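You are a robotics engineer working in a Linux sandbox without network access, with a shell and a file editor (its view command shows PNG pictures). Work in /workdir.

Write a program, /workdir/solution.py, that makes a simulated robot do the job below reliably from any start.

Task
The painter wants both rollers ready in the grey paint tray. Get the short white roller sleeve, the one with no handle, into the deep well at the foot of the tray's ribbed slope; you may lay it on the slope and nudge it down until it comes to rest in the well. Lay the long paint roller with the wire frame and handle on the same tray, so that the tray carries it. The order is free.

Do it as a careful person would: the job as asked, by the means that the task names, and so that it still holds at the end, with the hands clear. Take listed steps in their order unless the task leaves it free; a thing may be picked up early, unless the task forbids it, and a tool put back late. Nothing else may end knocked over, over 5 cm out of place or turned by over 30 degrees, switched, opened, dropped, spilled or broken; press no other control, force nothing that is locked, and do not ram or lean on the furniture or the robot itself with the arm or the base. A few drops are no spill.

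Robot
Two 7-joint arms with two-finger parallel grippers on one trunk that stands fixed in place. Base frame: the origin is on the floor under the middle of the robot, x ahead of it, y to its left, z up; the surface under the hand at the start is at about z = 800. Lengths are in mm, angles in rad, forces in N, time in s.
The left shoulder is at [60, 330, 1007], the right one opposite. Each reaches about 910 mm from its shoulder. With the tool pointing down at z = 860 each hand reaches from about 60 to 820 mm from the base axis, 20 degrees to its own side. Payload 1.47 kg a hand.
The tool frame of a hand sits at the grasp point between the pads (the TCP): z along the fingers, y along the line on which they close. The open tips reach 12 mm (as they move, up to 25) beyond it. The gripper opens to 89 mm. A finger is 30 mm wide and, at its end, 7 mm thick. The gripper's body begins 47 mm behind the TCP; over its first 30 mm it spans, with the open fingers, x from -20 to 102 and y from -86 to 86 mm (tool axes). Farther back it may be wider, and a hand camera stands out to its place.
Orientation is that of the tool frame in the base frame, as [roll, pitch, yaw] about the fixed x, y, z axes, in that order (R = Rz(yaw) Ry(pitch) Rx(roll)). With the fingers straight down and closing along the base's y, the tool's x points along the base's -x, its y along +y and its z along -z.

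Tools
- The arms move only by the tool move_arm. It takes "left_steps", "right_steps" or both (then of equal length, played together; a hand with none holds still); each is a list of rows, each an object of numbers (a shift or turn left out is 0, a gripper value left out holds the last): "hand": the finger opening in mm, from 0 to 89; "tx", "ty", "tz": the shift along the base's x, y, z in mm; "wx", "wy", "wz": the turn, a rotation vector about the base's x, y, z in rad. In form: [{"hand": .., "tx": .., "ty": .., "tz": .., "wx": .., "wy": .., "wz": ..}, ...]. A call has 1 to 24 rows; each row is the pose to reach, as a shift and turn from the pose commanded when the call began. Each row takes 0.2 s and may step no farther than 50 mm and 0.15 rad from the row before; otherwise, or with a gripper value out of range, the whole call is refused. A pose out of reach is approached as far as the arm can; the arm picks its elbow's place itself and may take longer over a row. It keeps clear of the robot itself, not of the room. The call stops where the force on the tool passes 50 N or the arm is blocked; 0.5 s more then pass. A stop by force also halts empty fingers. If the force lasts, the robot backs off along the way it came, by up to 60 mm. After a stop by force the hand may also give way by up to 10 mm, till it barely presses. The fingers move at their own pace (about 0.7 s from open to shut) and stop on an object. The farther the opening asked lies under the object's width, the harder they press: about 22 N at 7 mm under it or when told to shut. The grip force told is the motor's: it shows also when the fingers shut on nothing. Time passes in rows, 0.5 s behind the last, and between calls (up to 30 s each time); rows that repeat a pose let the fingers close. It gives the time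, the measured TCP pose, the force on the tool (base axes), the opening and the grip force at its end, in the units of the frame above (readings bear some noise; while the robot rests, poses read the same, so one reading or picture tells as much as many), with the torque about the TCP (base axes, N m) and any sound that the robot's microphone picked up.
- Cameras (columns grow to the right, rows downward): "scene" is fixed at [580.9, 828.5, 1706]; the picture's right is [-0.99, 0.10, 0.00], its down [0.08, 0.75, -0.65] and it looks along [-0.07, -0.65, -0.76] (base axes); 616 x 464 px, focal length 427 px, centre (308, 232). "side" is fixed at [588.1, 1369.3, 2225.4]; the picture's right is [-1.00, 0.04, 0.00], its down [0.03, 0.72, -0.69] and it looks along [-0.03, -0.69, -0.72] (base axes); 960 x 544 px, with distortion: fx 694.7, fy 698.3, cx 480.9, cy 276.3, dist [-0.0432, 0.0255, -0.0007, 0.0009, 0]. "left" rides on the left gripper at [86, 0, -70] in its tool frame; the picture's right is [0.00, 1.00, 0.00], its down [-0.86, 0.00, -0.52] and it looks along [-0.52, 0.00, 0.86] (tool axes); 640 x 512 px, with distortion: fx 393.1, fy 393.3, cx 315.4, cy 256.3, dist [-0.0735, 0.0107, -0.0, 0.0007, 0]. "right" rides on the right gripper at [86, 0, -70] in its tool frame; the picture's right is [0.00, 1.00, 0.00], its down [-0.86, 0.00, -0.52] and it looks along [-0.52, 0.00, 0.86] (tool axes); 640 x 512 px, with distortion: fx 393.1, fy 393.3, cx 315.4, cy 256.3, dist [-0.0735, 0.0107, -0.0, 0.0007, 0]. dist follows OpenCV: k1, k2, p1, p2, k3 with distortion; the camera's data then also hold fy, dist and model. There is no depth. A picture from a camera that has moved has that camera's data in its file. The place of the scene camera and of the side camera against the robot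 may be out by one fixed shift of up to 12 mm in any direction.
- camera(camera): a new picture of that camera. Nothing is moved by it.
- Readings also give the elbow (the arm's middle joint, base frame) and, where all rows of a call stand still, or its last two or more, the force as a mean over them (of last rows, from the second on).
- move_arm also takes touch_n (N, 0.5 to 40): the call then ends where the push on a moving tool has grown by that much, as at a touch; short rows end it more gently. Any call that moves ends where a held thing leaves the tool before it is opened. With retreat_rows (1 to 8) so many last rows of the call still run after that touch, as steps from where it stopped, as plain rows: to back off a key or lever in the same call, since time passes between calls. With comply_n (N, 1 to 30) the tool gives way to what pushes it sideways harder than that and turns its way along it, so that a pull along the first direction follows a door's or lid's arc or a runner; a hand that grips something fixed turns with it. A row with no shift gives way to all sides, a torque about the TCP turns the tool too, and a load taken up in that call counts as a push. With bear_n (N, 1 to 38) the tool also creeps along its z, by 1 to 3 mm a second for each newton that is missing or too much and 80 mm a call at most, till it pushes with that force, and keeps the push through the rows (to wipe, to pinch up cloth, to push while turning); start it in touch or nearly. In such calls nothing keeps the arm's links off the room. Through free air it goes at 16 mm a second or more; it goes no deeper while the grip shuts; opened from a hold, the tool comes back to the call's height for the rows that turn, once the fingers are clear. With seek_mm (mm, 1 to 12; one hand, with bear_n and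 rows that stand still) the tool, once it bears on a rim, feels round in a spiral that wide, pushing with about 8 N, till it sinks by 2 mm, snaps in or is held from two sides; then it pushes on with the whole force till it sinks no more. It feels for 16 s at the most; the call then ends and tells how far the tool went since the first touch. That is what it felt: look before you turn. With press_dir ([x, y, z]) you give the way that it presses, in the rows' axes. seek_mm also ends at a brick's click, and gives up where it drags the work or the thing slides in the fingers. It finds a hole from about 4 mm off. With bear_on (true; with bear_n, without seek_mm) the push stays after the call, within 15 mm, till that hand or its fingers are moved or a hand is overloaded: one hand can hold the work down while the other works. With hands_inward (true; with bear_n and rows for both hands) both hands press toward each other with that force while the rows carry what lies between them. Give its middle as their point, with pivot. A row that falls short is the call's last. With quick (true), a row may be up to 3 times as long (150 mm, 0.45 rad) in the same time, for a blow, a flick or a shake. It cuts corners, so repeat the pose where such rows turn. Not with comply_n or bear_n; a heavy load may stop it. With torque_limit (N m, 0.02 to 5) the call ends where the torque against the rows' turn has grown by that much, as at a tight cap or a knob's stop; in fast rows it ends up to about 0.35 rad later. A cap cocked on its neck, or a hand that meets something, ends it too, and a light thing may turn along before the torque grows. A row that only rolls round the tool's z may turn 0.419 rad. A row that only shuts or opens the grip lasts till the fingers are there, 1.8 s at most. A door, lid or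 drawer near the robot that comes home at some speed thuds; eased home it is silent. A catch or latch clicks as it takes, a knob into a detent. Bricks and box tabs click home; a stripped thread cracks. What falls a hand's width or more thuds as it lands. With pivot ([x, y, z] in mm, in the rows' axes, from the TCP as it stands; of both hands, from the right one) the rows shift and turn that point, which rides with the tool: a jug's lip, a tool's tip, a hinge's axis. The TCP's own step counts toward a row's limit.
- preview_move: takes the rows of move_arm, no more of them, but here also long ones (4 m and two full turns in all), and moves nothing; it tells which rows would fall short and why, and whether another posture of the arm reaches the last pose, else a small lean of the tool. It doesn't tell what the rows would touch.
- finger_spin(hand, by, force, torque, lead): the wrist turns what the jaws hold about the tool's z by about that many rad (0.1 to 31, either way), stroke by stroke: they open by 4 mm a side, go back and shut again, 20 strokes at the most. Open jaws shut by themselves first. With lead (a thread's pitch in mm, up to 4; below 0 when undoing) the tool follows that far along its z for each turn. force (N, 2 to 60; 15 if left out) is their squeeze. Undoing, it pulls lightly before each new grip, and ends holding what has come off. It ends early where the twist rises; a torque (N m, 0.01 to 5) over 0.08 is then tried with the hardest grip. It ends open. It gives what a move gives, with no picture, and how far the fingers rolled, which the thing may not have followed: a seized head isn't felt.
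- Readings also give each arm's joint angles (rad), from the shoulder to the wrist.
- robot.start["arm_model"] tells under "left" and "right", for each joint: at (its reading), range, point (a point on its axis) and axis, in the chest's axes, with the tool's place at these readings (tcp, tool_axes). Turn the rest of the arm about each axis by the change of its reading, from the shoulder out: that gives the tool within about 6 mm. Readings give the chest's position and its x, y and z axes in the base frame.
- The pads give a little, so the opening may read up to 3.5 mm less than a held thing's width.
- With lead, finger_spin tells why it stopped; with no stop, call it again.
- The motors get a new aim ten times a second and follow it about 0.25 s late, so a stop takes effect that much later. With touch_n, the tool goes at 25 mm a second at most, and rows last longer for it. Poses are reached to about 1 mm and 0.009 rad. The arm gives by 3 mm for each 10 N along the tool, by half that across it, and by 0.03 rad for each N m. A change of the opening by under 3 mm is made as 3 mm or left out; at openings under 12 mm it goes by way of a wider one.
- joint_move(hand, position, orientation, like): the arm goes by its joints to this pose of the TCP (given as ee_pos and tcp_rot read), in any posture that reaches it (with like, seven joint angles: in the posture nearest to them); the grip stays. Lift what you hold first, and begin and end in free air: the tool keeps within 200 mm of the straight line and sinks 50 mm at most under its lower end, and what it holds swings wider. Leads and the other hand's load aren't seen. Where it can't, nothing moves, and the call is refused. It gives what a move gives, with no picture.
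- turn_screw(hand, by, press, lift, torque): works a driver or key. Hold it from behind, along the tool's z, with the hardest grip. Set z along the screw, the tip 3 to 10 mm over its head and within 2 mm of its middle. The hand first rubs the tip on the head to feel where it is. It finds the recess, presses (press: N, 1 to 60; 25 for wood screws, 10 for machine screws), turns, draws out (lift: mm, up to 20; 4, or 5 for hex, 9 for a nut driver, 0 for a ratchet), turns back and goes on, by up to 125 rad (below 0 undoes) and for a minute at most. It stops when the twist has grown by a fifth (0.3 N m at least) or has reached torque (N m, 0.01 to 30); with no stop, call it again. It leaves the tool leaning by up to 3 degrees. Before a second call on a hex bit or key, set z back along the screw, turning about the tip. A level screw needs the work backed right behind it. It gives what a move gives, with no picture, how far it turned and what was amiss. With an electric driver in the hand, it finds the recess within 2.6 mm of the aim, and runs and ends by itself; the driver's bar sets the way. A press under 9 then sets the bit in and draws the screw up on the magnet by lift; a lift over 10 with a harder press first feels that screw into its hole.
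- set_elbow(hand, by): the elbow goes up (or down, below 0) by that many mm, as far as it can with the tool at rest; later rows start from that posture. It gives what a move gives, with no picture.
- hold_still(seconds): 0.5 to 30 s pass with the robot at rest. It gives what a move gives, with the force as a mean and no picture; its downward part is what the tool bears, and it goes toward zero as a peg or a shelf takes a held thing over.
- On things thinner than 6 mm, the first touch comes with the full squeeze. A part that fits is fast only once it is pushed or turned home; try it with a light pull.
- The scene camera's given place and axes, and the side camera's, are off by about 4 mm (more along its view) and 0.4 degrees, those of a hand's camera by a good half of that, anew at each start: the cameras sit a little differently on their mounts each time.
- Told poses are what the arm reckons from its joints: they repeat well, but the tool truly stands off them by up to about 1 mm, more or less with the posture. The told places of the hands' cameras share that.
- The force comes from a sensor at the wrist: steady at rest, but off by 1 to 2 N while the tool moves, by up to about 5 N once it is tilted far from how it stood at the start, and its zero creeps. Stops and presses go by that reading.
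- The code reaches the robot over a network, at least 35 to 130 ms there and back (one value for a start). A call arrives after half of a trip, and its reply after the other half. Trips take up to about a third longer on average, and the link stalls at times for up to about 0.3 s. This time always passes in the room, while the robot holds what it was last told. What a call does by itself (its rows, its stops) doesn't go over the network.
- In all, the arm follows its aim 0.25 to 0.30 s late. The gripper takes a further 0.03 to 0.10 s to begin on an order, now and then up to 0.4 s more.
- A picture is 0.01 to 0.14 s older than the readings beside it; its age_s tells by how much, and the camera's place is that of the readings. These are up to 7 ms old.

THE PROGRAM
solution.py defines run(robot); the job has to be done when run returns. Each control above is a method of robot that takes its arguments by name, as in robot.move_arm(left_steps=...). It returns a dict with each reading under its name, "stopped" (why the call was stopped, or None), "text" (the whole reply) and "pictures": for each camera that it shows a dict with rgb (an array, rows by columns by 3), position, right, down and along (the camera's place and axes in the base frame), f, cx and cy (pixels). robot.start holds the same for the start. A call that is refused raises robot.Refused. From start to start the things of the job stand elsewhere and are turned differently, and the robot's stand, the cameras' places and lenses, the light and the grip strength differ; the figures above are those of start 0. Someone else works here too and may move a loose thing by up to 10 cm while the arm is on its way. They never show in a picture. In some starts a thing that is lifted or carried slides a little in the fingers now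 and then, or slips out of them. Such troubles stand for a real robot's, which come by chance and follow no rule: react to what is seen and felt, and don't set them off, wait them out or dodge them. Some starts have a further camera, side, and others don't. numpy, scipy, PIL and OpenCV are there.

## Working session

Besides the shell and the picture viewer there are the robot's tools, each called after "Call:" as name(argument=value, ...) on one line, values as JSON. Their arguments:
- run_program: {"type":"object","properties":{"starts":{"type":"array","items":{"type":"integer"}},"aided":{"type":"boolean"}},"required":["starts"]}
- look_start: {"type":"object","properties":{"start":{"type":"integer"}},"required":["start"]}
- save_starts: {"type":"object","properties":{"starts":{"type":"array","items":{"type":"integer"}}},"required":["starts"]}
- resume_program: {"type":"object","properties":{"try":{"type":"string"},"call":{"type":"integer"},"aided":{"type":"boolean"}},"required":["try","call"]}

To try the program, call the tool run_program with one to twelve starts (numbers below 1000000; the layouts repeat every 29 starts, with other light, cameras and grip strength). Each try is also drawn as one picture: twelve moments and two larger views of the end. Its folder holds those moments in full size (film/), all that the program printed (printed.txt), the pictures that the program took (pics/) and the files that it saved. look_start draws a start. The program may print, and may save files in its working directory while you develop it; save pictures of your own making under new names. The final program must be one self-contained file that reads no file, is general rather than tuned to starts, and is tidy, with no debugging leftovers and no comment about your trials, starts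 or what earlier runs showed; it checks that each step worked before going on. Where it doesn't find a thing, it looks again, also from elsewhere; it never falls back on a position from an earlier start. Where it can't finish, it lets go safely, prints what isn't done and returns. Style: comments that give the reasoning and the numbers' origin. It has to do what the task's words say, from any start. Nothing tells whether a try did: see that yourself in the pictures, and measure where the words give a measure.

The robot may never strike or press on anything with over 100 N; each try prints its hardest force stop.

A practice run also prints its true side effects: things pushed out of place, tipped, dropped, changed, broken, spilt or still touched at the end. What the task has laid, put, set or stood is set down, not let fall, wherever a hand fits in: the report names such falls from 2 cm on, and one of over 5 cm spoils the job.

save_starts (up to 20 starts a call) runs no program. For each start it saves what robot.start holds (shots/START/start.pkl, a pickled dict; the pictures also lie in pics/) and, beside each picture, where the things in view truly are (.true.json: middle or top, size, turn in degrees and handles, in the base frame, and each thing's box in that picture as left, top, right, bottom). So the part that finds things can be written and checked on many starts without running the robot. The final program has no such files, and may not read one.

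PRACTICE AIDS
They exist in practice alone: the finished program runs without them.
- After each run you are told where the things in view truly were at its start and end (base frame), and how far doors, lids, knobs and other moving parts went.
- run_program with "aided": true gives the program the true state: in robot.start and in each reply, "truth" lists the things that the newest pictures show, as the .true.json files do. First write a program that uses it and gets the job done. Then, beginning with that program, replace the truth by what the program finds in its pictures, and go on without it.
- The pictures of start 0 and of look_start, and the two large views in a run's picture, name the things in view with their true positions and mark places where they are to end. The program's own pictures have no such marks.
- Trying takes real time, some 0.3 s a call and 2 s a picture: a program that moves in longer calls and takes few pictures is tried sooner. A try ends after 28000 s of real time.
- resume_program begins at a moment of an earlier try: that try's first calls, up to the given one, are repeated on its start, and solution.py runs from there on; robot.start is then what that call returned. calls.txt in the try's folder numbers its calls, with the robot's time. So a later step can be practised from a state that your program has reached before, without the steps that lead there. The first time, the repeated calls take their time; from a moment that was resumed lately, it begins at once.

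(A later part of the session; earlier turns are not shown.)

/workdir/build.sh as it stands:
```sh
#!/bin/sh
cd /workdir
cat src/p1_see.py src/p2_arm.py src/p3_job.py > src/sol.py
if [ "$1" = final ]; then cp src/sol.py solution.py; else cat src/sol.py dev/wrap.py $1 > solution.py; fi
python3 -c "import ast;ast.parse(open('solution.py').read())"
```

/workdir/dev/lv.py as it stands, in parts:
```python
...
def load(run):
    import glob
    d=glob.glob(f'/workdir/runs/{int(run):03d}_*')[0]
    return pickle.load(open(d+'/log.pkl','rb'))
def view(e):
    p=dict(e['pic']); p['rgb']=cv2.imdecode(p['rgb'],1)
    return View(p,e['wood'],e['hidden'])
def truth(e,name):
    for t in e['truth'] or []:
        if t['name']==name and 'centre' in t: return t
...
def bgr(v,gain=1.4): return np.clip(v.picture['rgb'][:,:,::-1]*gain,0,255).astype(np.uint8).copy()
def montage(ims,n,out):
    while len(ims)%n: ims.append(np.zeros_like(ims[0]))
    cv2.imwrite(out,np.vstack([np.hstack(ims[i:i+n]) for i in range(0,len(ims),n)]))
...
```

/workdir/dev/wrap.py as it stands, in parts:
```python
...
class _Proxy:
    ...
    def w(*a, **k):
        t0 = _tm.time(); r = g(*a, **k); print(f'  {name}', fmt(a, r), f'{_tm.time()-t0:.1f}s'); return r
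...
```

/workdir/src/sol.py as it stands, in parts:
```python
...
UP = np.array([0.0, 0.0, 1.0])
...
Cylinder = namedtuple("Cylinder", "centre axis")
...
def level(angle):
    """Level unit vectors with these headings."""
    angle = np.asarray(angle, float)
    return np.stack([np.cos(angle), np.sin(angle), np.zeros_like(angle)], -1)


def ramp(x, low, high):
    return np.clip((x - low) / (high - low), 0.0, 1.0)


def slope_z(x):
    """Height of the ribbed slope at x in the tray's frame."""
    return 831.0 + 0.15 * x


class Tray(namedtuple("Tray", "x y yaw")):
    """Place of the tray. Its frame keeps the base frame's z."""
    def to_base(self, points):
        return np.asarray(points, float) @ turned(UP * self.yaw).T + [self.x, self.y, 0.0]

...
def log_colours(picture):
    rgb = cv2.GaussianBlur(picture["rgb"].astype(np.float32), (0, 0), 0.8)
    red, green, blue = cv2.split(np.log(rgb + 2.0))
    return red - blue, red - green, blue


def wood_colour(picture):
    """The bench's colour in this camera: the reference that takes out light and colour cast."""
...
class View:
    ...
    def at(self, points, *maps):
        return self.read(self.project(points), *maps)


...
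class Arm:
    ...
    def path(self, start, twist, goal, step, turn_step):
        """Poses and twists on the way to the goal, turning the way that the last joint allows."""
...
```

```bash
cd /workdir; for s in 14 20 9 7; do echo == $s; grep "search_bench\|search_tray\|choose\|can't\|lost" runs/009_start$s/printed.txt | cut -c1-170 | head -17; done
```

```text
== 14
  search_bench (V0,V1) ((0.85,([487.8, -702.6, 840.8],[1.0, -0.05, -0.07]))) next ((0.85,[488.0, -702.0, 842.0]),(0.83,[487.0, -704.0, 840.0])) 2.5s
  search_bench (V2,V3) ((0.65,([489.3, -706.9, 843.3],[0.99, 0.03, -0.1]))) next ((0.57,[472.0, -708.0, 853.0]),(0.54,[486.0, -708.0, 852.0])) 0.5s
  search_bench (V4,V5) ((0.63,([489.5, -707.1, 844.6],[1.0, 0.01, -0.09]))) next ((0.56,[405.0, -708.0, 846.0]),(0.55,[472.0, -708.0, 852.0])) 0.5s
  search_bench (V6,V7) ((0.68,([437.0, 146.1, 839.9],[0.99, 0.16, 0.01]))) next ((0.51,[780.0, -196.0, 861.0]),(0.51,[433.0, 161.0, 830.0])) 1.4s
  search_bench (V8,V9) ((0.52,([443.5, 147.8, 854.0],[0.99, 0.14, 0.03]))) next ((0.46,[445.0, 150.0, 847.0]),(0.46,[445.0, 131.0, 858.0])) 0.5s
  search_bench (V10,V11) ((0.51,([784.1, -200.9, 851.6],[0.07, 0.03, 1.0]))) next ((0.41,[790.0, -234.0, 874.0]),(0.39,[795.0, -234.0, 872.0])) 0.7s
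  search_bench (V12,V13) ((0.53,([282.4, 391.8, 802.1],[1.0, 0.04, -0.02]))) next ((0.53,[284.0, 392.0, 804.0]),(0.52,[421.0, 393.0, 804.0])) 2.0s
  search_bench (V14,V15) ((0.54,([280.9, 391.1, 805.0],[1.0, 0.03, -0.04]))) next ((0.50,[252.0, 353.0, 822.0]),(0.46,[216.0, 504.0, 849.0])) 0.9s
  search_bench (V16,V17) ((0.53,([280.8, 391.1, 805.3],[1.0, 0.03, -0.03]))) next ((0.50,[252.0, 354.0, 824.0]),(0.38,[222.0, 490.0, 881.0])) 0.7s
  search_bench (V18,V19) ((0.53,([878.8, 249.4, 836.4],[0.58, 0.81, -0.04]))) next ((0.51,[879.0, 249.0, 835.0]),(0.41,[804.0, 153.0, 881.0])) 1.6s
  search_bench (V20,V21) ((0.46,([880.5, 242.4, 878.2],[0.55, 0.82, -0.12]))) next ((0.46,[809.0, 132.0, 833.0]),(0.44,[812.0, 136.0, 842.0])) 0.7s
  search_bench (V22,V23) ((0.49,([884.9, 247.7, 837.2],[0.65, 0.74, 0.17]))) next ((0.45,[811.0, 134.0, 837.0]),(0.41,[882.0, 245.0, 846.0])) 0.7s
  search_bench (V24,V25) ((0.79,([640.8, -504.0, 853.1],[-0.08, 0.09, 0.99]))) next ((0.62,[662.0, -530.0, 827.0]),(0.62,[663.0, -531.0, 825.0])) 0.7s
  search_bench (V26,V27) ((0.85,([645.3, -509.8, 845.2],[0.0, -0.0, 1.0]))) next ((0.20,[737.0, -494.0, 827.0]),(0.18,[758.0, -487.0, 828.0])) 0.3s
  search_tray V28(0.40,Tray(350.8,262.6,-89.1)) 0.5s
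  search_tray V29(0.80,Tray(351.9,281.9,-89.1)) 0.6s
  choose right(0.00,([645.4, -509.8, 880.2],z[-0.0, 0.0, -1.0]x[0.96, -0.29, -0.0]),74.00,(24.00,44.00)) 1.5s
== 20
  search_bench (V0,V1) ((0.89,([537.4, -663.1, 838.7],[1.0, -0.02, -0.06]))) next ((0.88,[538.0, -662.0, 840.0]),(0.88,[537.0, -664.0, 838.0])) 1.2s
  search_bench (V2,V3) ((0.58,([540.3, -660.9, 851.0],[1.0, -0.01, -0.06]))) next ((0.55,[431.0, -659.0, 843.0]),(0.54,[512.0, -661.0, 851.0])) 0.6s
  search_bench (V4,V5) ((0.59,([540.3, -660.5, 851.0],[1.0, 0.01, -0.05]))) next ((0.54,[430.0, -659.0, 843.0]),(0.53,[515.0, -661.0, 853.0])) 0.6s
  search_bench (V6,V7) ((0.64,([683.6, -440.4, 855.4],[-0.02, 0.09, 1.0]))) next ((0.50,[602.0, 47.0, 806.0]),(0.48,[587.0, 19.0, 842.0])) 1.1s
  search_bench (V8,V9) ((0.96,([683.0, -440.0, 848.7],[0.0, -0.0, 1.0]))) next ((0.13,[812.0, -520.0, 830.0])) 0.4s
  search_tray V10(0.92,Tray(420.8,370.3,79.3)) 0.8s
  choose right(0.00,([683.1, -440.0, 883.7],z[-0.0, 0.0, -1.0]x[0.98, -0.17, -0.0]),74.00,(24.00,44.00)) 1.4s
  search_bench (V16,V17) ((0.97,([362.0, 289.7, 822.4],[-0.98, 0.19, -0.05]))) next ((0.73,[355.0, 297.0, 882.0]),(0.56,[314.0, 272.0, 869.0])) 1.9s
  search_bench (V18,V19) ((0.97,([360.7, 289.4, 820.7],[-0.98, 0.19, -0.01]))) next ((0.62,[354.0, 298.0, 859.0]),(0.48,[376.0, 283.0, 858.0])) 0.7s
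  search_tray V20(0.97,Tray(421.3,370.2,79.2)) 0.4s
  search_bench (V21,V22) ((1.00,([732.9, 424.2, 833.5],[1.0, 0.03, -0.0]))) next ((1.00,[733.0, 424.0, 834.0]),(0.54,[770.0, 425.0, 834.0])) 3.6s
  search_bench (V23,V24) ((0.99,([732.1, 426.0, 831.1],[1.0, 0.03, -0.01]))) next ((0.99,[732.0, 426.0, 831.0]),(0.58,[699.0, 425.0, 830.0])) 0.9s
  choose left(0.13,([731.7, 426.0, 835.1],z[0.11, 0.0, -0.99]x[0.99, 0.03, 0.11]),80.00,(50.00,62.00)) 2.2s
  search_bench (V27,V28) ((0.80,([460.1, 436.2, 869.5],[-0.98, 0.19, 0.03]))) next ((0.79,[461.0, 436.0, 870.0]),(0.77,[418.0, 445.0, 870.0])) 4.3s
  search_bench (V29,V30) ((0.99,([434.9, 441.8, 872.0],[-0.98, 0.19, 0.01]))) next ((0.99,[435.0, 442.0, 872.0]),(0.99,[435.0, 442.0, 872.0])) 2.6s
  search_tray V31(0.92,Tray(421.2,370.6,79.3)) 0.7s
  search_bench (V32,V33) ((0.76,([350.1, 301.1, 871.7],[-0.98, 0.19, 0.0]))) next ((0.76,[335.0, 233.0, 863.0]),(0.70,[341.0, 294.0, 825.0])) 2.1s
== 9
  search_bench (V0,V1) ((0.79,([486.7, -661.3, 835.9],[0.99, -0.04, -0.11]))) next ((0.79,[488.0, -659.0, 840.0]),(0.74,[485.0, -663.0, 834.0])) 1.2s
  search_bench (V2,V3) ((0.63,([493.4, -661.7, 833.2],[0.99, 0.12, 0.03]))) next ((0.54,[406.0, -661.0, 851.0]),(0.54,[464.0, -661.0, 850.0])) 0.5s
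  search_bench (V4,V5) ((0.57,([478.1, -660.3, 853.4],[1.0, -0.01, -0.05]))) next ((0.56,[493.0, -661.0, 836.0]),(0.55,[486.0, -661.0, 854.0])) 0.5s
  search_bench (V6,V7) ((0.58,([634.1, -476.5, 828.6],[-0.09, 0.99, -0.06]))) next ((0.45,[638.0, 139.0, 861.0]),(0.45,[638.0, 125.0, 874.0])) 1.6s
  search_bench (V8,V9) ((0.76,([631.3, -448.1, 846.4],[-0.0, -0.01, 1.0]))) next () 0.1s
  search_tray V10(0.81,Tray(410.1,264.7,87.2)) 0.5s
  choose right(0.00,([631.3, -448.5, 881.4],z[0.0, 0.01, -1.0]x[0.98, -0.2, -0.0]),74.00,(24.00,44.00)) 1.3s
  search_bench (V16,V17) ((0.96,([355.7, 173.7, 819.7],[1.0, -0.07, -0.0]))) next ((0.96,[356.0, 174.0, 821.0]),(0.55,[617.0, 267.0, 831.0])) 1.4s
  search_bench (V18,V19) ((0.94,([355.5, 174.3, 819.1],[1.0, -0.07, -0.03]))) next ((0.57,[351.0, 177.0, 843.0]),(0.50,[329.0, 173.0, 855.0])) 0.6s
  search_tray V20(0.83,Tray(410.1,265.0,87.2)) 0.5s
  search_bench (V21,V22) ((0.98,([638.7, 201.8, 831.4],[-0.11, 0.99, 0.02]))) next ((0.78,[640.0, 213.0, 841.0]),(0.52,[531.0, 295.0, 885.0])) 5.5s
  search_bench (V23,V24) ((1.00,([636.9, 202.6, 829.8],[-0.11, 0.99, -0.01]))) next ((1.00,[637.0, 203.0, 830.0]),(0.57,[514.0, 206.0, 839.0])) 1.4s
  search_tray V25(0.79,Tray(409.8,264.9,87.2)) 0.5s
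  choose left(0.18,([636.9, 202.6, 833.8],z[0.0, -0.01, -1.0]x[-0.11, 0.99, -0.01]),80.00,(50.00,62.00)) 1.9s
  search_bench (V27,V28) ((0.99,([637.0, 202.4, 830.1],[-0.11, 0.99, -0.0]))) next ((0.71,[426.0, 270.0, 831.0]),(0.71,[426.0, 270.0, 832.0])) 4.3s
  search_bench (V29,V30) ((1.00,([636.8, 202.7, 829.9],[-0.11, 0.99, -0.0]))) next ((1.00,[637.0, 203.0, 830.0]),(0.58,[528.0, 232.0, 891.0])) 1.2s
  search_tray V31(0.79,Tray(409.7,264.8,87.2)) 0.6s
== 7
  search_bench (V0,V1) ((0.91,([662.1, -386.9, 846.9],[0.0, -0.0, 1.0]))) next ((0.73,[485.0, -660.0, 836.0]),(0.68,[484.0, -662.0, 834.0])) 1.4s
  search_bench (V2,V3) ((0.92,([662.1, -387.1, 844.5],[-0.0, 0.0, 1.0]))) next ((0.31,[768.0, -441.0, 816.0]),(0.22,[771.0, -448.0, 838.0])) 0.4s
  search_tray V4(0.73,Tray(344.0,279.6,86.1)) 0.7s
  choose right(0.00,([662.1, -387.0, 879.5],z[0.0, -0.0, -1.0]x[1.0, -0.09, 0.0]),74.00,(24.00,44.00)) 1.8s
the right hand lost what it held
  search_bench (V6,V7) ((0.91,([486.8, -658.9, 837.7],[1.0, -0.04, -0.07]))) next ((0.89,[488.0, -657.0, 840.0]),(0.89,[489.0, -656.0, 843.0])) 1.2s
  search_bench (V8,V9) ((0.63,([490.5, -657.5, 833.5],[1.0, 0.01, -0.04]))) next ((0.52,[471.0, -660.0, 852.0]),(0.51,[485.0, -660.0, 852.0])) 0.5s
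  search_bench (V10,V11) ((0.65,([490.6, -664.8, 831.9],[1.0, -0.0, -0.04]))) next ((0.53,[472.0, -660.0, 852.0]),(0.52,[485.0, -660.0, 852.0])) 0.4s
  search_bench (V12,V13) ((0.75,([488.4, -656.2, 843.7],[0.99, -0.05, -0.15]))) next ((0.74,[485.0, -661.0, 836.0]),(0.74,[487.0, -659.0, 839.0])) 1.0s
  search_bench (V14,V15) ((0.56,([488.5, -660.9, 844.1],[0.99, -0.04, -0.1]))) next ((0.53,[485.0, -660.0, 852.0]),(0.53,[476.0, -660.0, 851.0])) 0.4s
  search_bench (V16,V17) ((0.56,([490.5, -660.3, 832.6],[0.99, 0.1, -0.02]))) next ((0.53,[465.0, -660.0, 850.0]),(0.51,[485.0, -660.0, 852.0])) 0.4s
  search_bench (V18,V19) ((1.00,([535.9, -153.1, 819.4],[0.08, 1.0, 0.04]))) next ((0.58,[809.0, -144.0, 855.0]),(0.55,[581.0, 21.0, 855.0])) 1.3s
  search_bench (V20,V21) ((1.00,([535.3, -153.8, 815.4],[0.08, 1.0, -0.01]))) next ((1.00,[535.0, -154.0, 816.0]),(0.46,[537.0, -123.0, 839.0])) 0.3s
  choose left(0.04,([535.3, -153.7, 822.9],z[-0.0, -0.01, -1.0]x[-0.08, -1.0, 0.01]),56.00,(24.00,44.00)) 0.3s
  search_bench (V25,V26) ((0.94,([290.3, 178.8, 820.6],[1.0, -0.07, 0.03]))) next ((0.68,[272.0, 180.0, 824.0]),(0.61,[286.0, 181.0, 842.0])) 1.2s
  search_bench (V27,V28) ((0.93,([288.7, 179.4, 817.9],[1.0, -0.07, 0.0]))) next ((0.58,[282.0, 180.0, 829.0]),(0.48,[240.0, 186.0, 835.0])) 0.6s
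  search_tray V29(0.88,Tray(343.1,279.1,86.2)) 0.5s
```

```bash
cd /workdir; sed -i "s#d=glob.glob(f'/workdir/runs/{int(run):03d}_\*')\[0\]#a,_,b=str(run).partition('_'); d=glob.glob(f'/workdir/runs/{int(a):03d}_start{b or \"*\"}')[0]#" dev/lv.py; python3 dev/lv.py 9_14 /tmp/a.png 3 0 1 2 26 55 56; python3 dev/lv.py 9_4 /tmp/b.png 3 12 13 15 18 34 35
```

```text
(no output)
```

View /tmp/a.png

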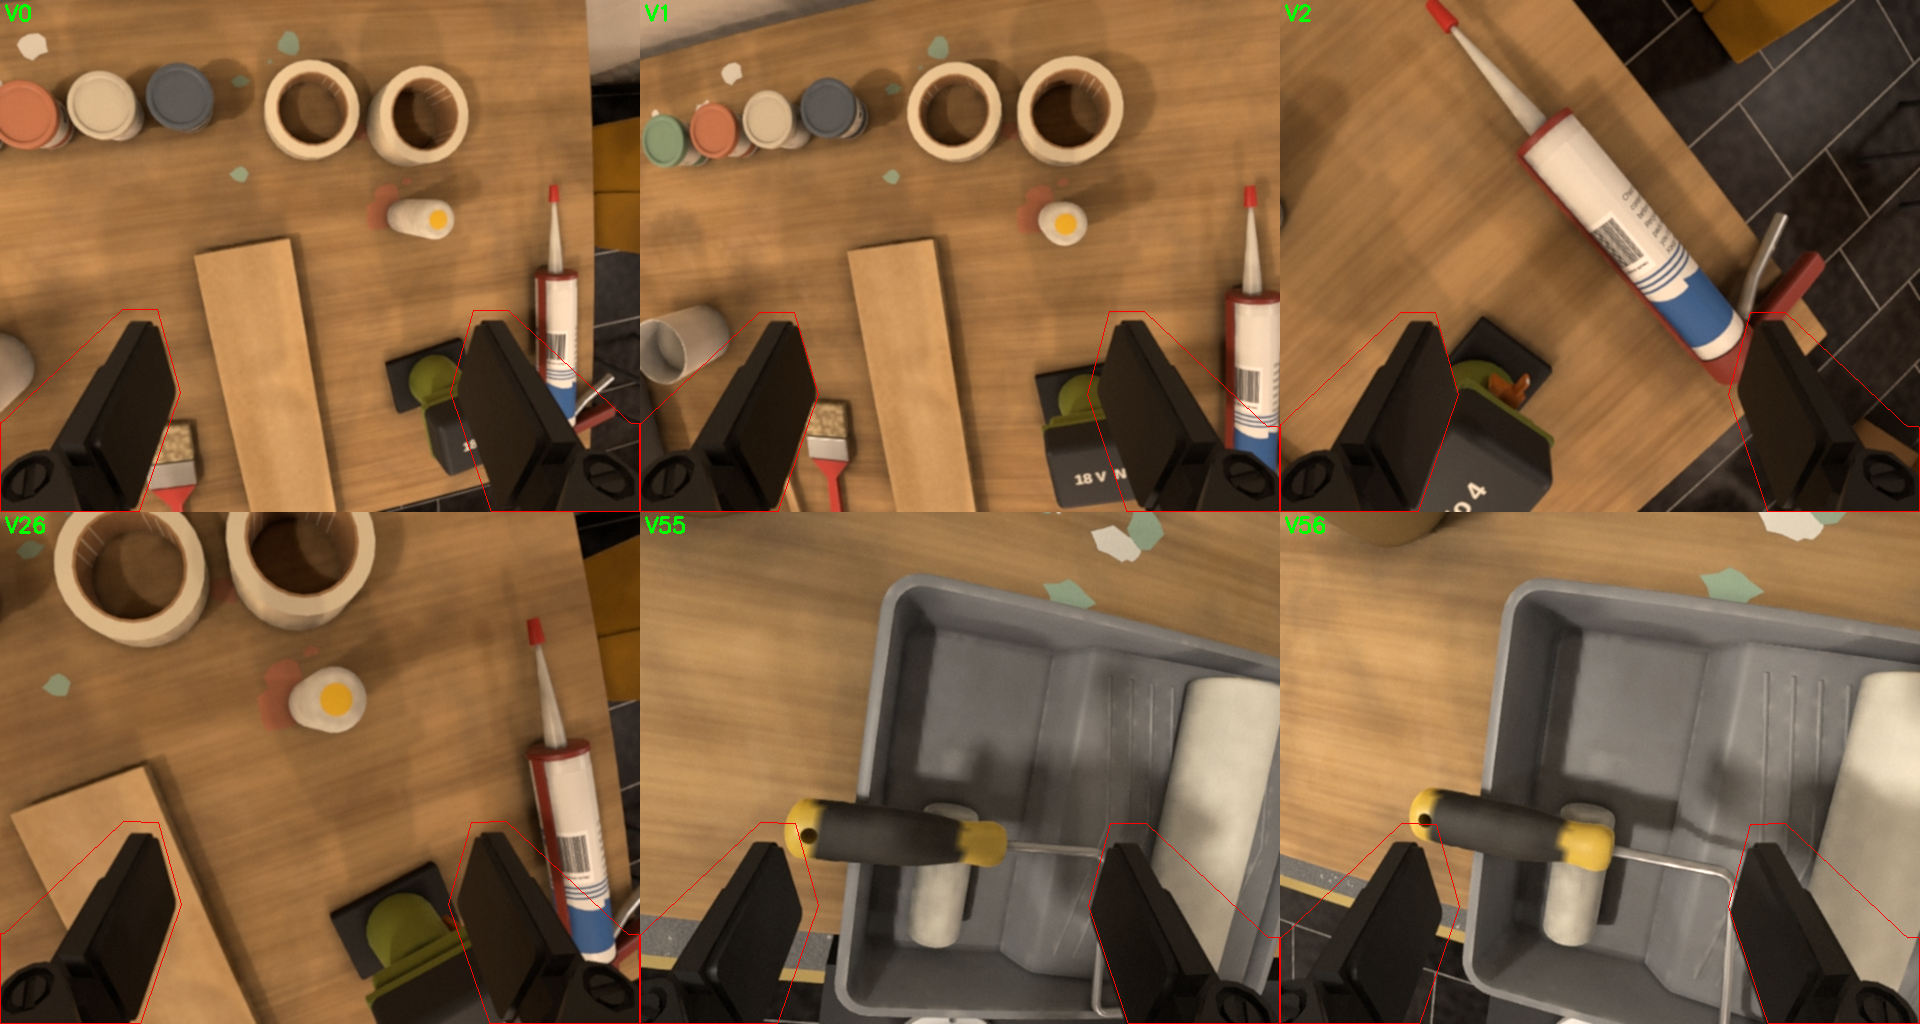

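View /tmp/b.png

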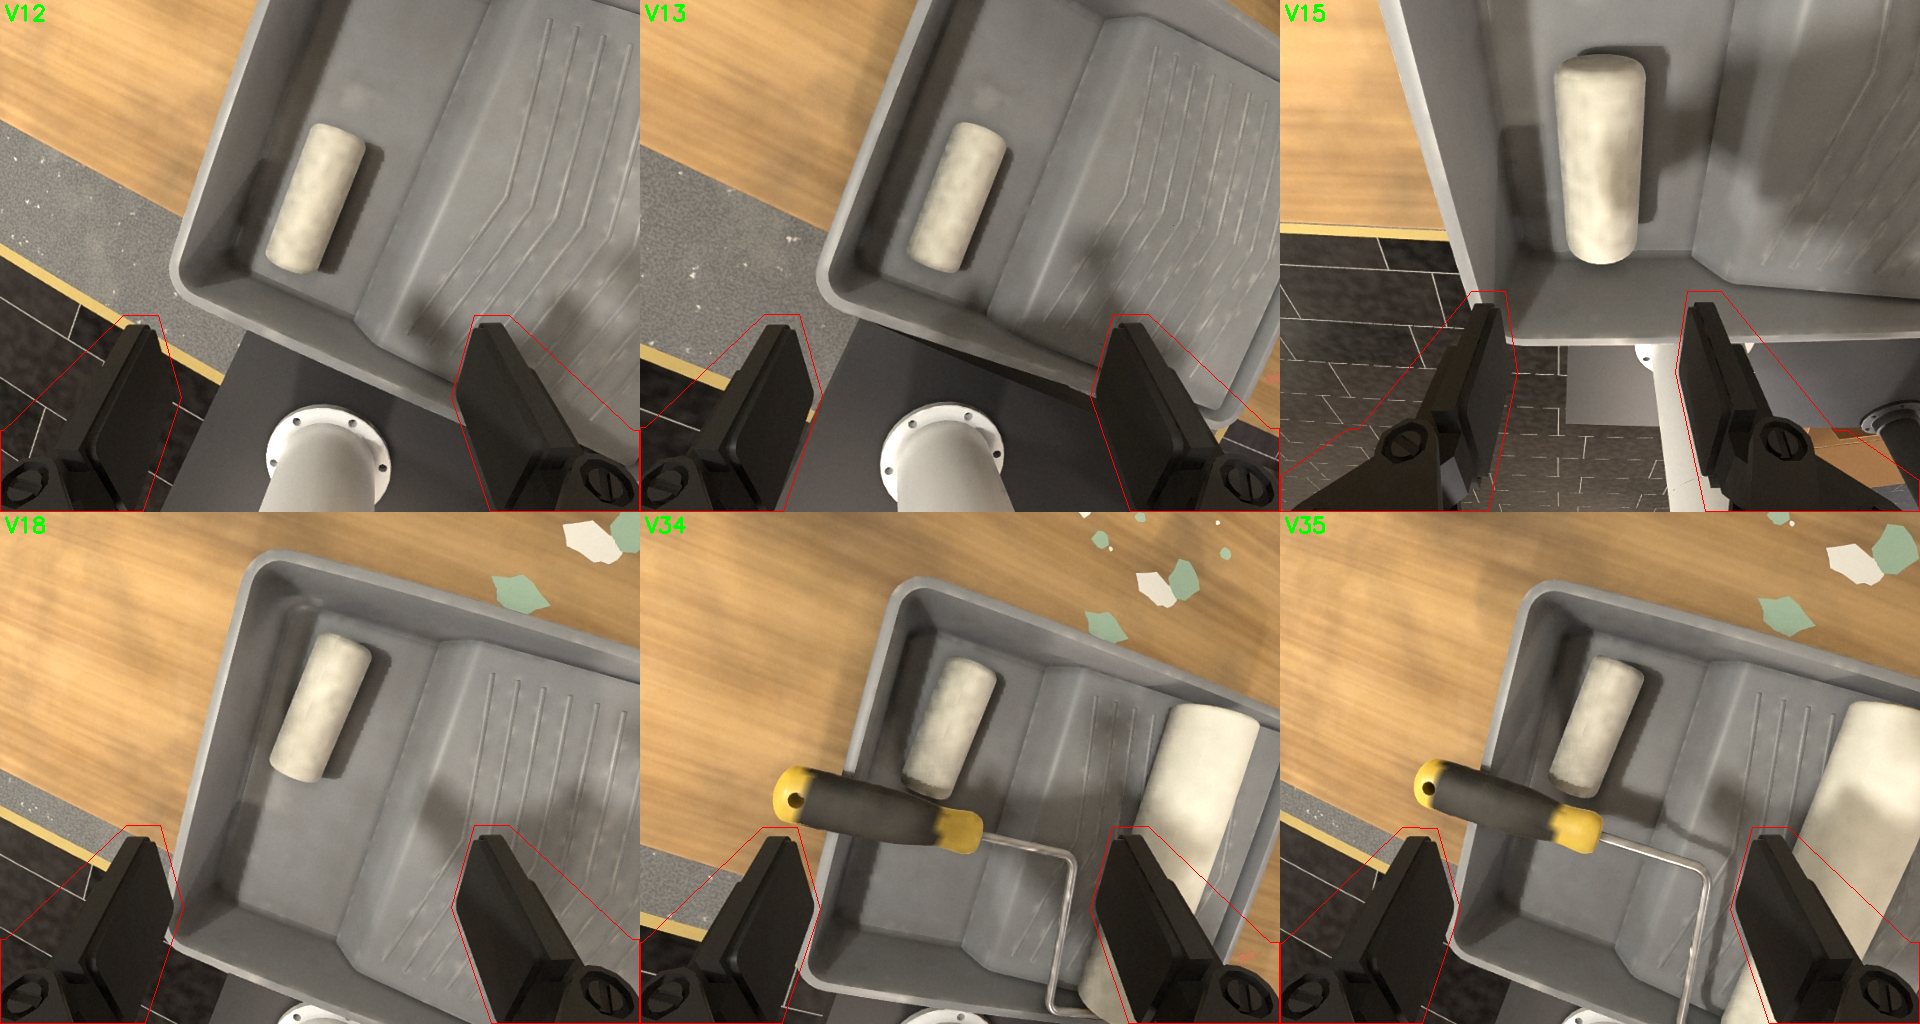

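```bash
cd /workdir; ./build.sh; cat > dev/c1.py <<'E'
import sys; sys.path.insert(0,'/workdir/dev')
from lv import *
def tcyl(t):
    c=np.array(t['centre'],float)
    if t['tilt']<10: return Cylinder(c,UP)
    if abs(t['tilt']-90)<8: return Cylinder(c,level(np.radians(t['yaw']+90)))
for run in ['8_1','9_0','9_4','9_7','9_9','9_14','9_20']:
    L=load(run); acc={}
    for e in L:
        v=view(e); w,t,b=[c-w for c,w in zip(log_colours(v.picture),e['wood'])]
        cam='R' if abs(e['wood'][0]-L[0]['wood'][0])<1e-9 else 'L'
        def add(k,pts):
            a=np.array(v.at(pts,w,t,b,v.clear)); a=a[:3,a[3]>0.99]
            acc.setdefault(k+cam,[]).append(a)
        s=truth(e,'roller sleeve'); tr=truth(e,'paint tray'); g=truth(e,'sealant gun'); r=truth(e,'paint roller')
        if s and s['centre'][2]<830 and tcyl(s):
            c=tcyl(s); add('sleeveL',np.array([c.centre+k*c.axis+j*np.cross(UP,c.axis) for k in range(-35,36,5) for j in (-10,0,10)]))
        if s and s['tilt']<5:
            c=tcyl(s); add('sleeveS',np.array([c.centre+UP*50+15*level(a) for a in np.arange(0,6.2,.3)]))
        if tr and r and r['centre'][2]<835:
            T=Tray(*tr['centre'][:2],np.radians(tr['yaw'])); add('tray',T.to_base([[x,y,slope_z(x)] for x in range(-20,140,10) for y in range(-100,101,20)]))
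        if g: add('gun',np.array([np.array(g['centre'])+[k,0,25] for k in range(40,85,3)],float))
        if r and r['centre'][2]<835:
            u=level(np.radians(r['yaw'])); c=r['centre']+120.5*u+6*np.cross(UP,u); add('head',np.array([c+k*np.cross(UP,u)+j*u for k in range(-90,91,10) for j in (-15,0,15)]))
        p=truth(e,'primer pot')
        if p: add('pot',np.array([np.array(p['centre'])+UP*40+41*level(a) for a in np.arange(0,6.2,.3)]))
    print(run, np.round(L[0]['wood'],2), np.round(L[-1]['wood'],2))
    for k in sorted(acc):
        a=np.concatenate(acc[k],1)
        if a.shape[1]>20: print('  %-9s'%k,a.shape[1],*[np.round(np.percentile(x,[10,50,90]),2) for x in (a[0],a[1]-0.38*a[0],a[2])])
E
python3 dev/c1.py
```

```text
8_1 [0.69 0.25 3.93] [0.77 0.3  3.93]
  headL     319 [-0.51 -0.5  -0.47] [-0.01 -0.01 -0.  ] [0.7  0.89 0.98]
  headR     37 [-0.49 -0.45 -0.42] [-0.01  0.    0.01] [0.6  0.74 0.93]
  potL      126 [-0.53 -0.47 -0.25] [-0.01  0.    0.01] [0.2  0.6  0.84]
  potR      57 [-0.54 -0.46 -0.17] [-0.01  0.    0.01] [0.35 0.65 0.96]
  sleeveLL  606 [-0.5  -0.49 -0.47] [-0.02 -0.01 -0.01] [0.56 0.8  0.91]
  sleeveLR  45 [-0.53 -0.52 -0.48] [-0.02 -0.01 -0.01] [0.3  1.   1.07]
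  sleeveSR  105 [-0.48 -0.47 -0.44] [-0.01 -0.01  0.  ] [0.56 0.71 0.82]
  trayL     1423 [-0.6  -0.59 -0.57] [0.   0.01 0.01] [0.27 0.53 0.64]
  trayR     176 [-0.61 -0.57 -0.54] [0.   0.01 0.01] [0.18 0.35 0.72]
9_0 [0.76 0.31 3.82] [0.72 0.31 3.98]
  gunR      29 [-0.59 -0.34 -0.02] [0.   0.03 0.08] [-0.92 -0.06  0.07]
  headL     285 [-0.52 -0.51 -0.49] [-0.02 -0.01 -0.  ] [0.84 1.02 1.09]
  potL      27 [-0.53 -0.48  0.06] [-0.01 -0.    0.01] [-0.04  0.71  0.85]
  potR      45 [-0.53 -0.48 -0.41] [-0.01  0.    0.01] [0.29 0.46 0.83]
  sleeveLL  675 [-0.52 -0.5  -0.48] [-0.02 -0.01 -0.01] [0.68 0.85 0.96]
  sleeveLR  45 [-0.48 -0.45 -0.42] [-0.01 -0.    0.01] [-0.21  0.33  0.72]
  sleeveSR  105 [-0.51 -0.48 -0.15] [-0.02 -0.01  0.01] [0.39 0.87 1.  ]
  trayL     1249 [-0.62 -0.6  -0.59] [-0.    0.    0.01] [0.46 0.59 0.75]
  trayR     176 [-0.64 -0.62 -0.4 ] [-0.01  0.    0.01] [0.07 0.79 0.87]
9_4 [0.69 0.26 3.91] [0.69 0.26 4.08]
  headL     377 [-0.51 -0.49 -0.46] [-0.01 -0.01  0.  ] [0.73 0.87 0.95]
  headR     57 [-0.48 -0.44 -0.38] [-0.    0.01  0.01] [0.47 0.7  0.86]
  potL      94 [-0.52 -0.48 -0.26] [-0.    0.01  0.01] [0.24 0.62 0.92]
  potR      53 [-0.52 -0.48 -0.15] [-0.    0.01  0.01] [0.18 0.5  0.93]
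  sleeveLL  1044 [-0.5  -0.48 -0.46] [-0.01 -0.01  0.  ] [0.53 0.75 0.89]
  sleeveLR  45 [-0.52 -0.49 -0.39] [-0.02 -0.01 -0.  ] [0.55 0.81 0.91]
  sleeveSR  105 [-0.48 -0.47 -0.32] [-0.01  0.    0.01] [0.54 0.79 0.91]
  trayL     2191 [-0.61 -0.6  -0.55] [0.   0.01 0.01] [0.21 0.51 0.63]
  trayR     179 [-0.61 -0.57 -0.54] [-0.    0.01  0.01] [0.1  0.29 0.58]
9_7 [0.73 0.3  4.01] [0.74 0.32 4.11]
  gunR      120 [-0.03 -0.02  0.  ] [-0.01 -0.    0.  ] [-0.21 -0.15 -0.09]
  headL     285 [-0.52 -0.51 -0.49] [-0.01 -0.01 -0.  ] [0.84 1.02 1.09]
  headR     21 [-0.52 -0.5  -0.42] [-0.01 -0.01 -0.01] [0.43 0.79 0.97]
  potL      31 [-0.54 -0.53 -0.48] [-0.   -0.    0.01] [0.67 0.85 0.96]
  potR      94 [-0.54 -0.5  -0.41] [-0.01 -0.    0.01] [0.29 0.68 0.93]
  sleeveLL  855 [-0.52 -0.5  -0.46] [-0.02 -0.01 -0.  ] [0.65 0.89 0.97]
  sleeveLR  260 [-0.51 -0.48 -0.42] [-0.01 -0.01 -0.  ] [0.44 0.71 0.88]
  sleeveSR  105 [-0.5  -0.49 -0.47] [-0.01 -0.01 -0.01] [0.73 0.83 0.92]
  trayL     1144 [-0.61 -0.6  -0.58] [-0.    0.01  0.01] [0.5  0.57 0.67]
  trayR     203 [-0.61 -0.61 -0.6 ] [0.   0.01 0.01] [0.57 0.66 0.77]
9_9 [0.71 0.27 4.06] [0.67 0.26 3.98]
  gunR      75 [-0.37 -0.03 -0.  ] [-0.    0.01  0.06] [-0.68 -0.23 -0.07]
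  headL     1533 [-0.52 -0.51 -0.47] [-0.02 -0.01 -0.  ] [0.78 0.95 1.05]
  headR     192 [-0.52 -0.51 -0.49] [-0.01 -0.01 -0.01] [0.77 0.89 1.  ]
  potL      344 [-0.54 -0.48 -0.39] [-0.01  0.    0.01] [0.27 0.56 0.93]
  potR      84 [-0.53 -0.5  -0.44] [-0.    0.    0.01] [0.33 0.62 0.9 ]
  sleeveLL  1302 [-0.51 -0.5  -0.49] [-0.02 -0.01 -0.01] [0.8  0.93 1.01]
  sleeveSR  126 [-0.49 -0.48 -0.42] [-0.01 -0.01  0.  ] [0.53 0.79 0.89]
  trayL     5164 [-0.61 -0.6  -0.59] [-0.    0.01  0.01] [0.46 0.56 0.66]
  trayR     237 [-0.6  -0.6  -0.58] [-0.    0.    0.01] [0.47 0.68 0.8 ]
9_14 [0.88 0.35 3.84] [0.73 0.28 4.03]
  gunR      75 [-0.53 -0.02  0.01] [-0.    0.    0.04] [-0.71 -0.16  0.  ]
  headL     619 [-0.5  -0.47 -0.42] [-0.01 -0.01  0.  ] [0.27 0.63 0.85]
  potL      51 [-0.52 -0.46 -0.28] [-0.    0.    0.01] [-0.01  0.39  0.67]
  potR      127 [-0.52 -0.47 -0.31] [-0.    0.01  0.01] [0.12 0.49 0.8 ]
  sleeveLL  585 [-0.49 -0.48  0.17] [-0.14 -0.01  0.  ] [-0.07  0.53  0.71]
  sleeveLR  45 [-0.51 -0.46 -0.44] [-0.01 -0.01 -0.  ] [0.55 0.66 0.87]
  sleeveSR  126 [-0.5  -0.48 -0.32] [-0.01 -0.    0.01] [0.48 0.74 0.86]
  trayL     2766 [-0.6  -0.59 -0.57] [0.   0.01 0.01] [0.17 0.44 0.56]
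  trayR     453 [-0.62 -0.61 -0.56] [0.01 0.01 0.01] [0.32 0.65 0.76]
9_20 [0.66 0.25 4.05] [0.73 0.28 3.9 ]
  gunR      90 [-0.08 -0.03 -0.01] [-0.    0.01  0.02] [-0.28 -0.19  0.01]
  headL     303 [-0.53 -0.51 -0.46] [-0.01 -0.01  0.  ] [0.71 1.01 1.11]
  headR     57 [-0.47 -0.43 -0.34] [-0.01 -0.    0.  ] [0.19 0.54 0.76]
  potR      91 [-0.52 -0.49 -0.11] [-0.01  0.    0.01] [0.13 0.53 0.77]
  sleeveLL  914 [-0.52 -0.5  -0.48] [-0.02 -0.01 -0.  ] [0.74 0.91 1.02]
  sleeveLR  45 [-0.44 -0.42 -0.4 ] [-0.01 -0.    0.  ] [0.17 0.32 0.37]
  sleeveSR  126 [-0.48 -0.46 -0.44] [-0.01 -0.01 -0.  ] [0.6  0.72 0.79]
  trayL     1601 [-0.62 -0.61 -0.59] [-0.    0.01  0.02] [0.48 0.59 0.74]
  trayR     179 [-0.6  -0.59 -0.58] [-0.    0.    0.01] [0.5  0.64 0.75]
```

```bash
cd /workdir; cat > dev/c2.py <<'E'
import sys; sys.path.insert(0,'/workdir/dev')
from lv import *
ims=[]
for run,i in [('9_14',2),('9_14',26),('9_14',55),('9_4',12),('9_7',43),('9_20',34)]:
    e=load(run)[i]; v=view(e); w,t,b=[c-w for c,w in zip(log_colours(v.picture),e['wood'])]
    t=t-0.38*w
    F=ramp(w-2*t,-0.57,-0.52)*ramp(-w,0.22,0.38)*ramp(-np.abs(t+0.005),-0.045,-0.025)*ramp(b,-0.3,0)
    im=np.dstack([F*255]*3).astype(np.uint8); ims.append((im*0.75+0.25*bgr(v)).astype(np.uint8))
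    if i==2: print([np.percentile(x[140:200,280:300],[10,50,90]).round(2) for x in (w,t,b)])
montage(ims,3,'/tmp/a.png')
import pickle
for s in range(40):
    st=pickle.load(open(f'shots/{s}/start.pkl','rb')); out=[]
    for cam in ('left','right'):
        p=st['pictures'][cam]; wood=wood_colour(p); w,t,b=[c-x for c,x in zip(log_colours(p),wood)]
        m=(w<-0.53)&(w>-0.7)&(b>0.2)&(np.abs(t-0.38*w)<0.05)
        out.append((round(float(((np.abs(w)<0.15)&(b>-0.5)).mean()),2), round(float(m.mean()),2), np.median(w[m]).round(3) if m.sum() else None))
    print(s,out,end='; ')
E
python3 dev/c2.py | sed 's/np.float32//g'
```

```text
[array([-0.58, -0.58, -0.56]), array([0.  , 0.  , 0.01]), array([0.96, 1.02, 1.04])]
0 [(0.43, 0.27, (-0.598)), (0.7, 0.01, (-0.544))]; 1 [(0.37, 0.3, (-0.595)), (0.61, 0.06, (-0.606))]; 2 [(0.36, 0.28, (-0.607)), (0.66, 0.03, (-0.575))]; 3 [(0.31, 0.32, (-0.605)), (0.65, 0.03, (-0.592))]; 4 [(0.37, 0.31, (-0.596)), (0.62, 0.01, (-0.534))]; 5 [(0.34, 0.37, (-0.614)), (0.55, 0.08, (-0.597))]; 6 [(0.42, 0.33, (-0.62)), (0.64, 0.04, (-0.609))]; 7 [(0.33, 0.37, (-0.592)), (0.59, 0.05, (-0.598))]; 8 [(0.28, 0.36, (-0.599)), (0.56, 0.06, (-0.607))]; 9 [(0.37, 0.3, (-0.597)), (0.56, 0.08, (-0.591))]; 10 [(0.39, 0.23, (-0.593)), (0.65, 0.03, (-0.567))]; 11 [(0.36, 0.28, (-0.601)), (0.7, 0.01, (-0.595))]; 12 [(0.37, 0.29, (-0.592)), (0.64, 0.01, (-0.543))]; 13 [(0.35, 0.3, (-0.611)), (0.61, 0.02, (-0.558))]; 14 [(0.37, 0.25, (-0.593)), (0.57, 0.04, (-0.587))]; 15 [(0.31, 0.35, (-0.609)), (0.62, 0.06, (-0.608))]; 16 [(0.43, 0.25, (-0.599)), (0.69, 0.01, (-0.548))]; 17 [(0.37, 0.28, (-0.595)), (0.56, 0.03, (-0.578))]; 18 [(0.37, 0.26, (-0.594)), (0.56, 0.06, (-0.596))]; 19 [(0.35, 0.31, (-0.597)), (0.66, 0.02, (-0.602))]; 20 [(0.35, 0.33, (-0.597)), (0.65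, 0.02, (-0.589))]; 21 [(0.39, 0.24, (-0.6)), (0.58, 0.02, (-0.548))]; 22 [(0.41, 0.28, (-0.614)), (0.63, 0.02, (-0.572))]; 23 [(0.4, 0.28, (-0.604)), (0.67, 0.03, (-0.595))]; 24 [(0.25, 0.4, (-0.59)), (0.54, 0.09, (-0.603))]; 25 [(0.32, 0.27, (-0.599)), (0.54, 0.06, (-0.585))]; 26 [(0.31, 0.27, (-0.58)), (0.59, 0.09, (-0.592))]; 27 [(0.4, 0.24, (-0.595)), (0.61, 0.01, (-0.541))]; 28 [(0.39, 0.23, (-0.586)), (0.62, 0.05, (-0.584))]; 29 [(0.33, 0.32, (-0.588)), (0.62, 0.02, (-0.546))]; 30 [(0.3, 0.42, (-0.615)), (0.64, 0.01, (-0.547))]; 31 [(0.39, 0.29, (-0.597)), (0.56, 0.04, (-0.592))]; 32 [(0.3, 0.24, (-0.586)), (0.6, 0.1, (-0.591))]; 33 [(0.36, 0.25, (-0.604)), (0.61, 0.05, (-0.597))]; 34 [(0.4, 0.26, (-0.594)), (0.6, 0.04, (-0.6))]; 35 [(0.36, 0.37, (-0.604)), (0.68, 0.02, (-0.571))]; 36 [(0.36, 0.23, (-0.593)), (0.61, 0.04, (-0.593))]; 37 [(0.32, 0.28, (-0.596)), (0.6, 0.04, (-0.596))]; 38 [(0.31, 0.38, (-0.596)), (0.67, 0.0, (-0.55))]; 39 [(0.42, 0.21, (-0.606)), (0.65, 0.02, (-0.556))]; 
```

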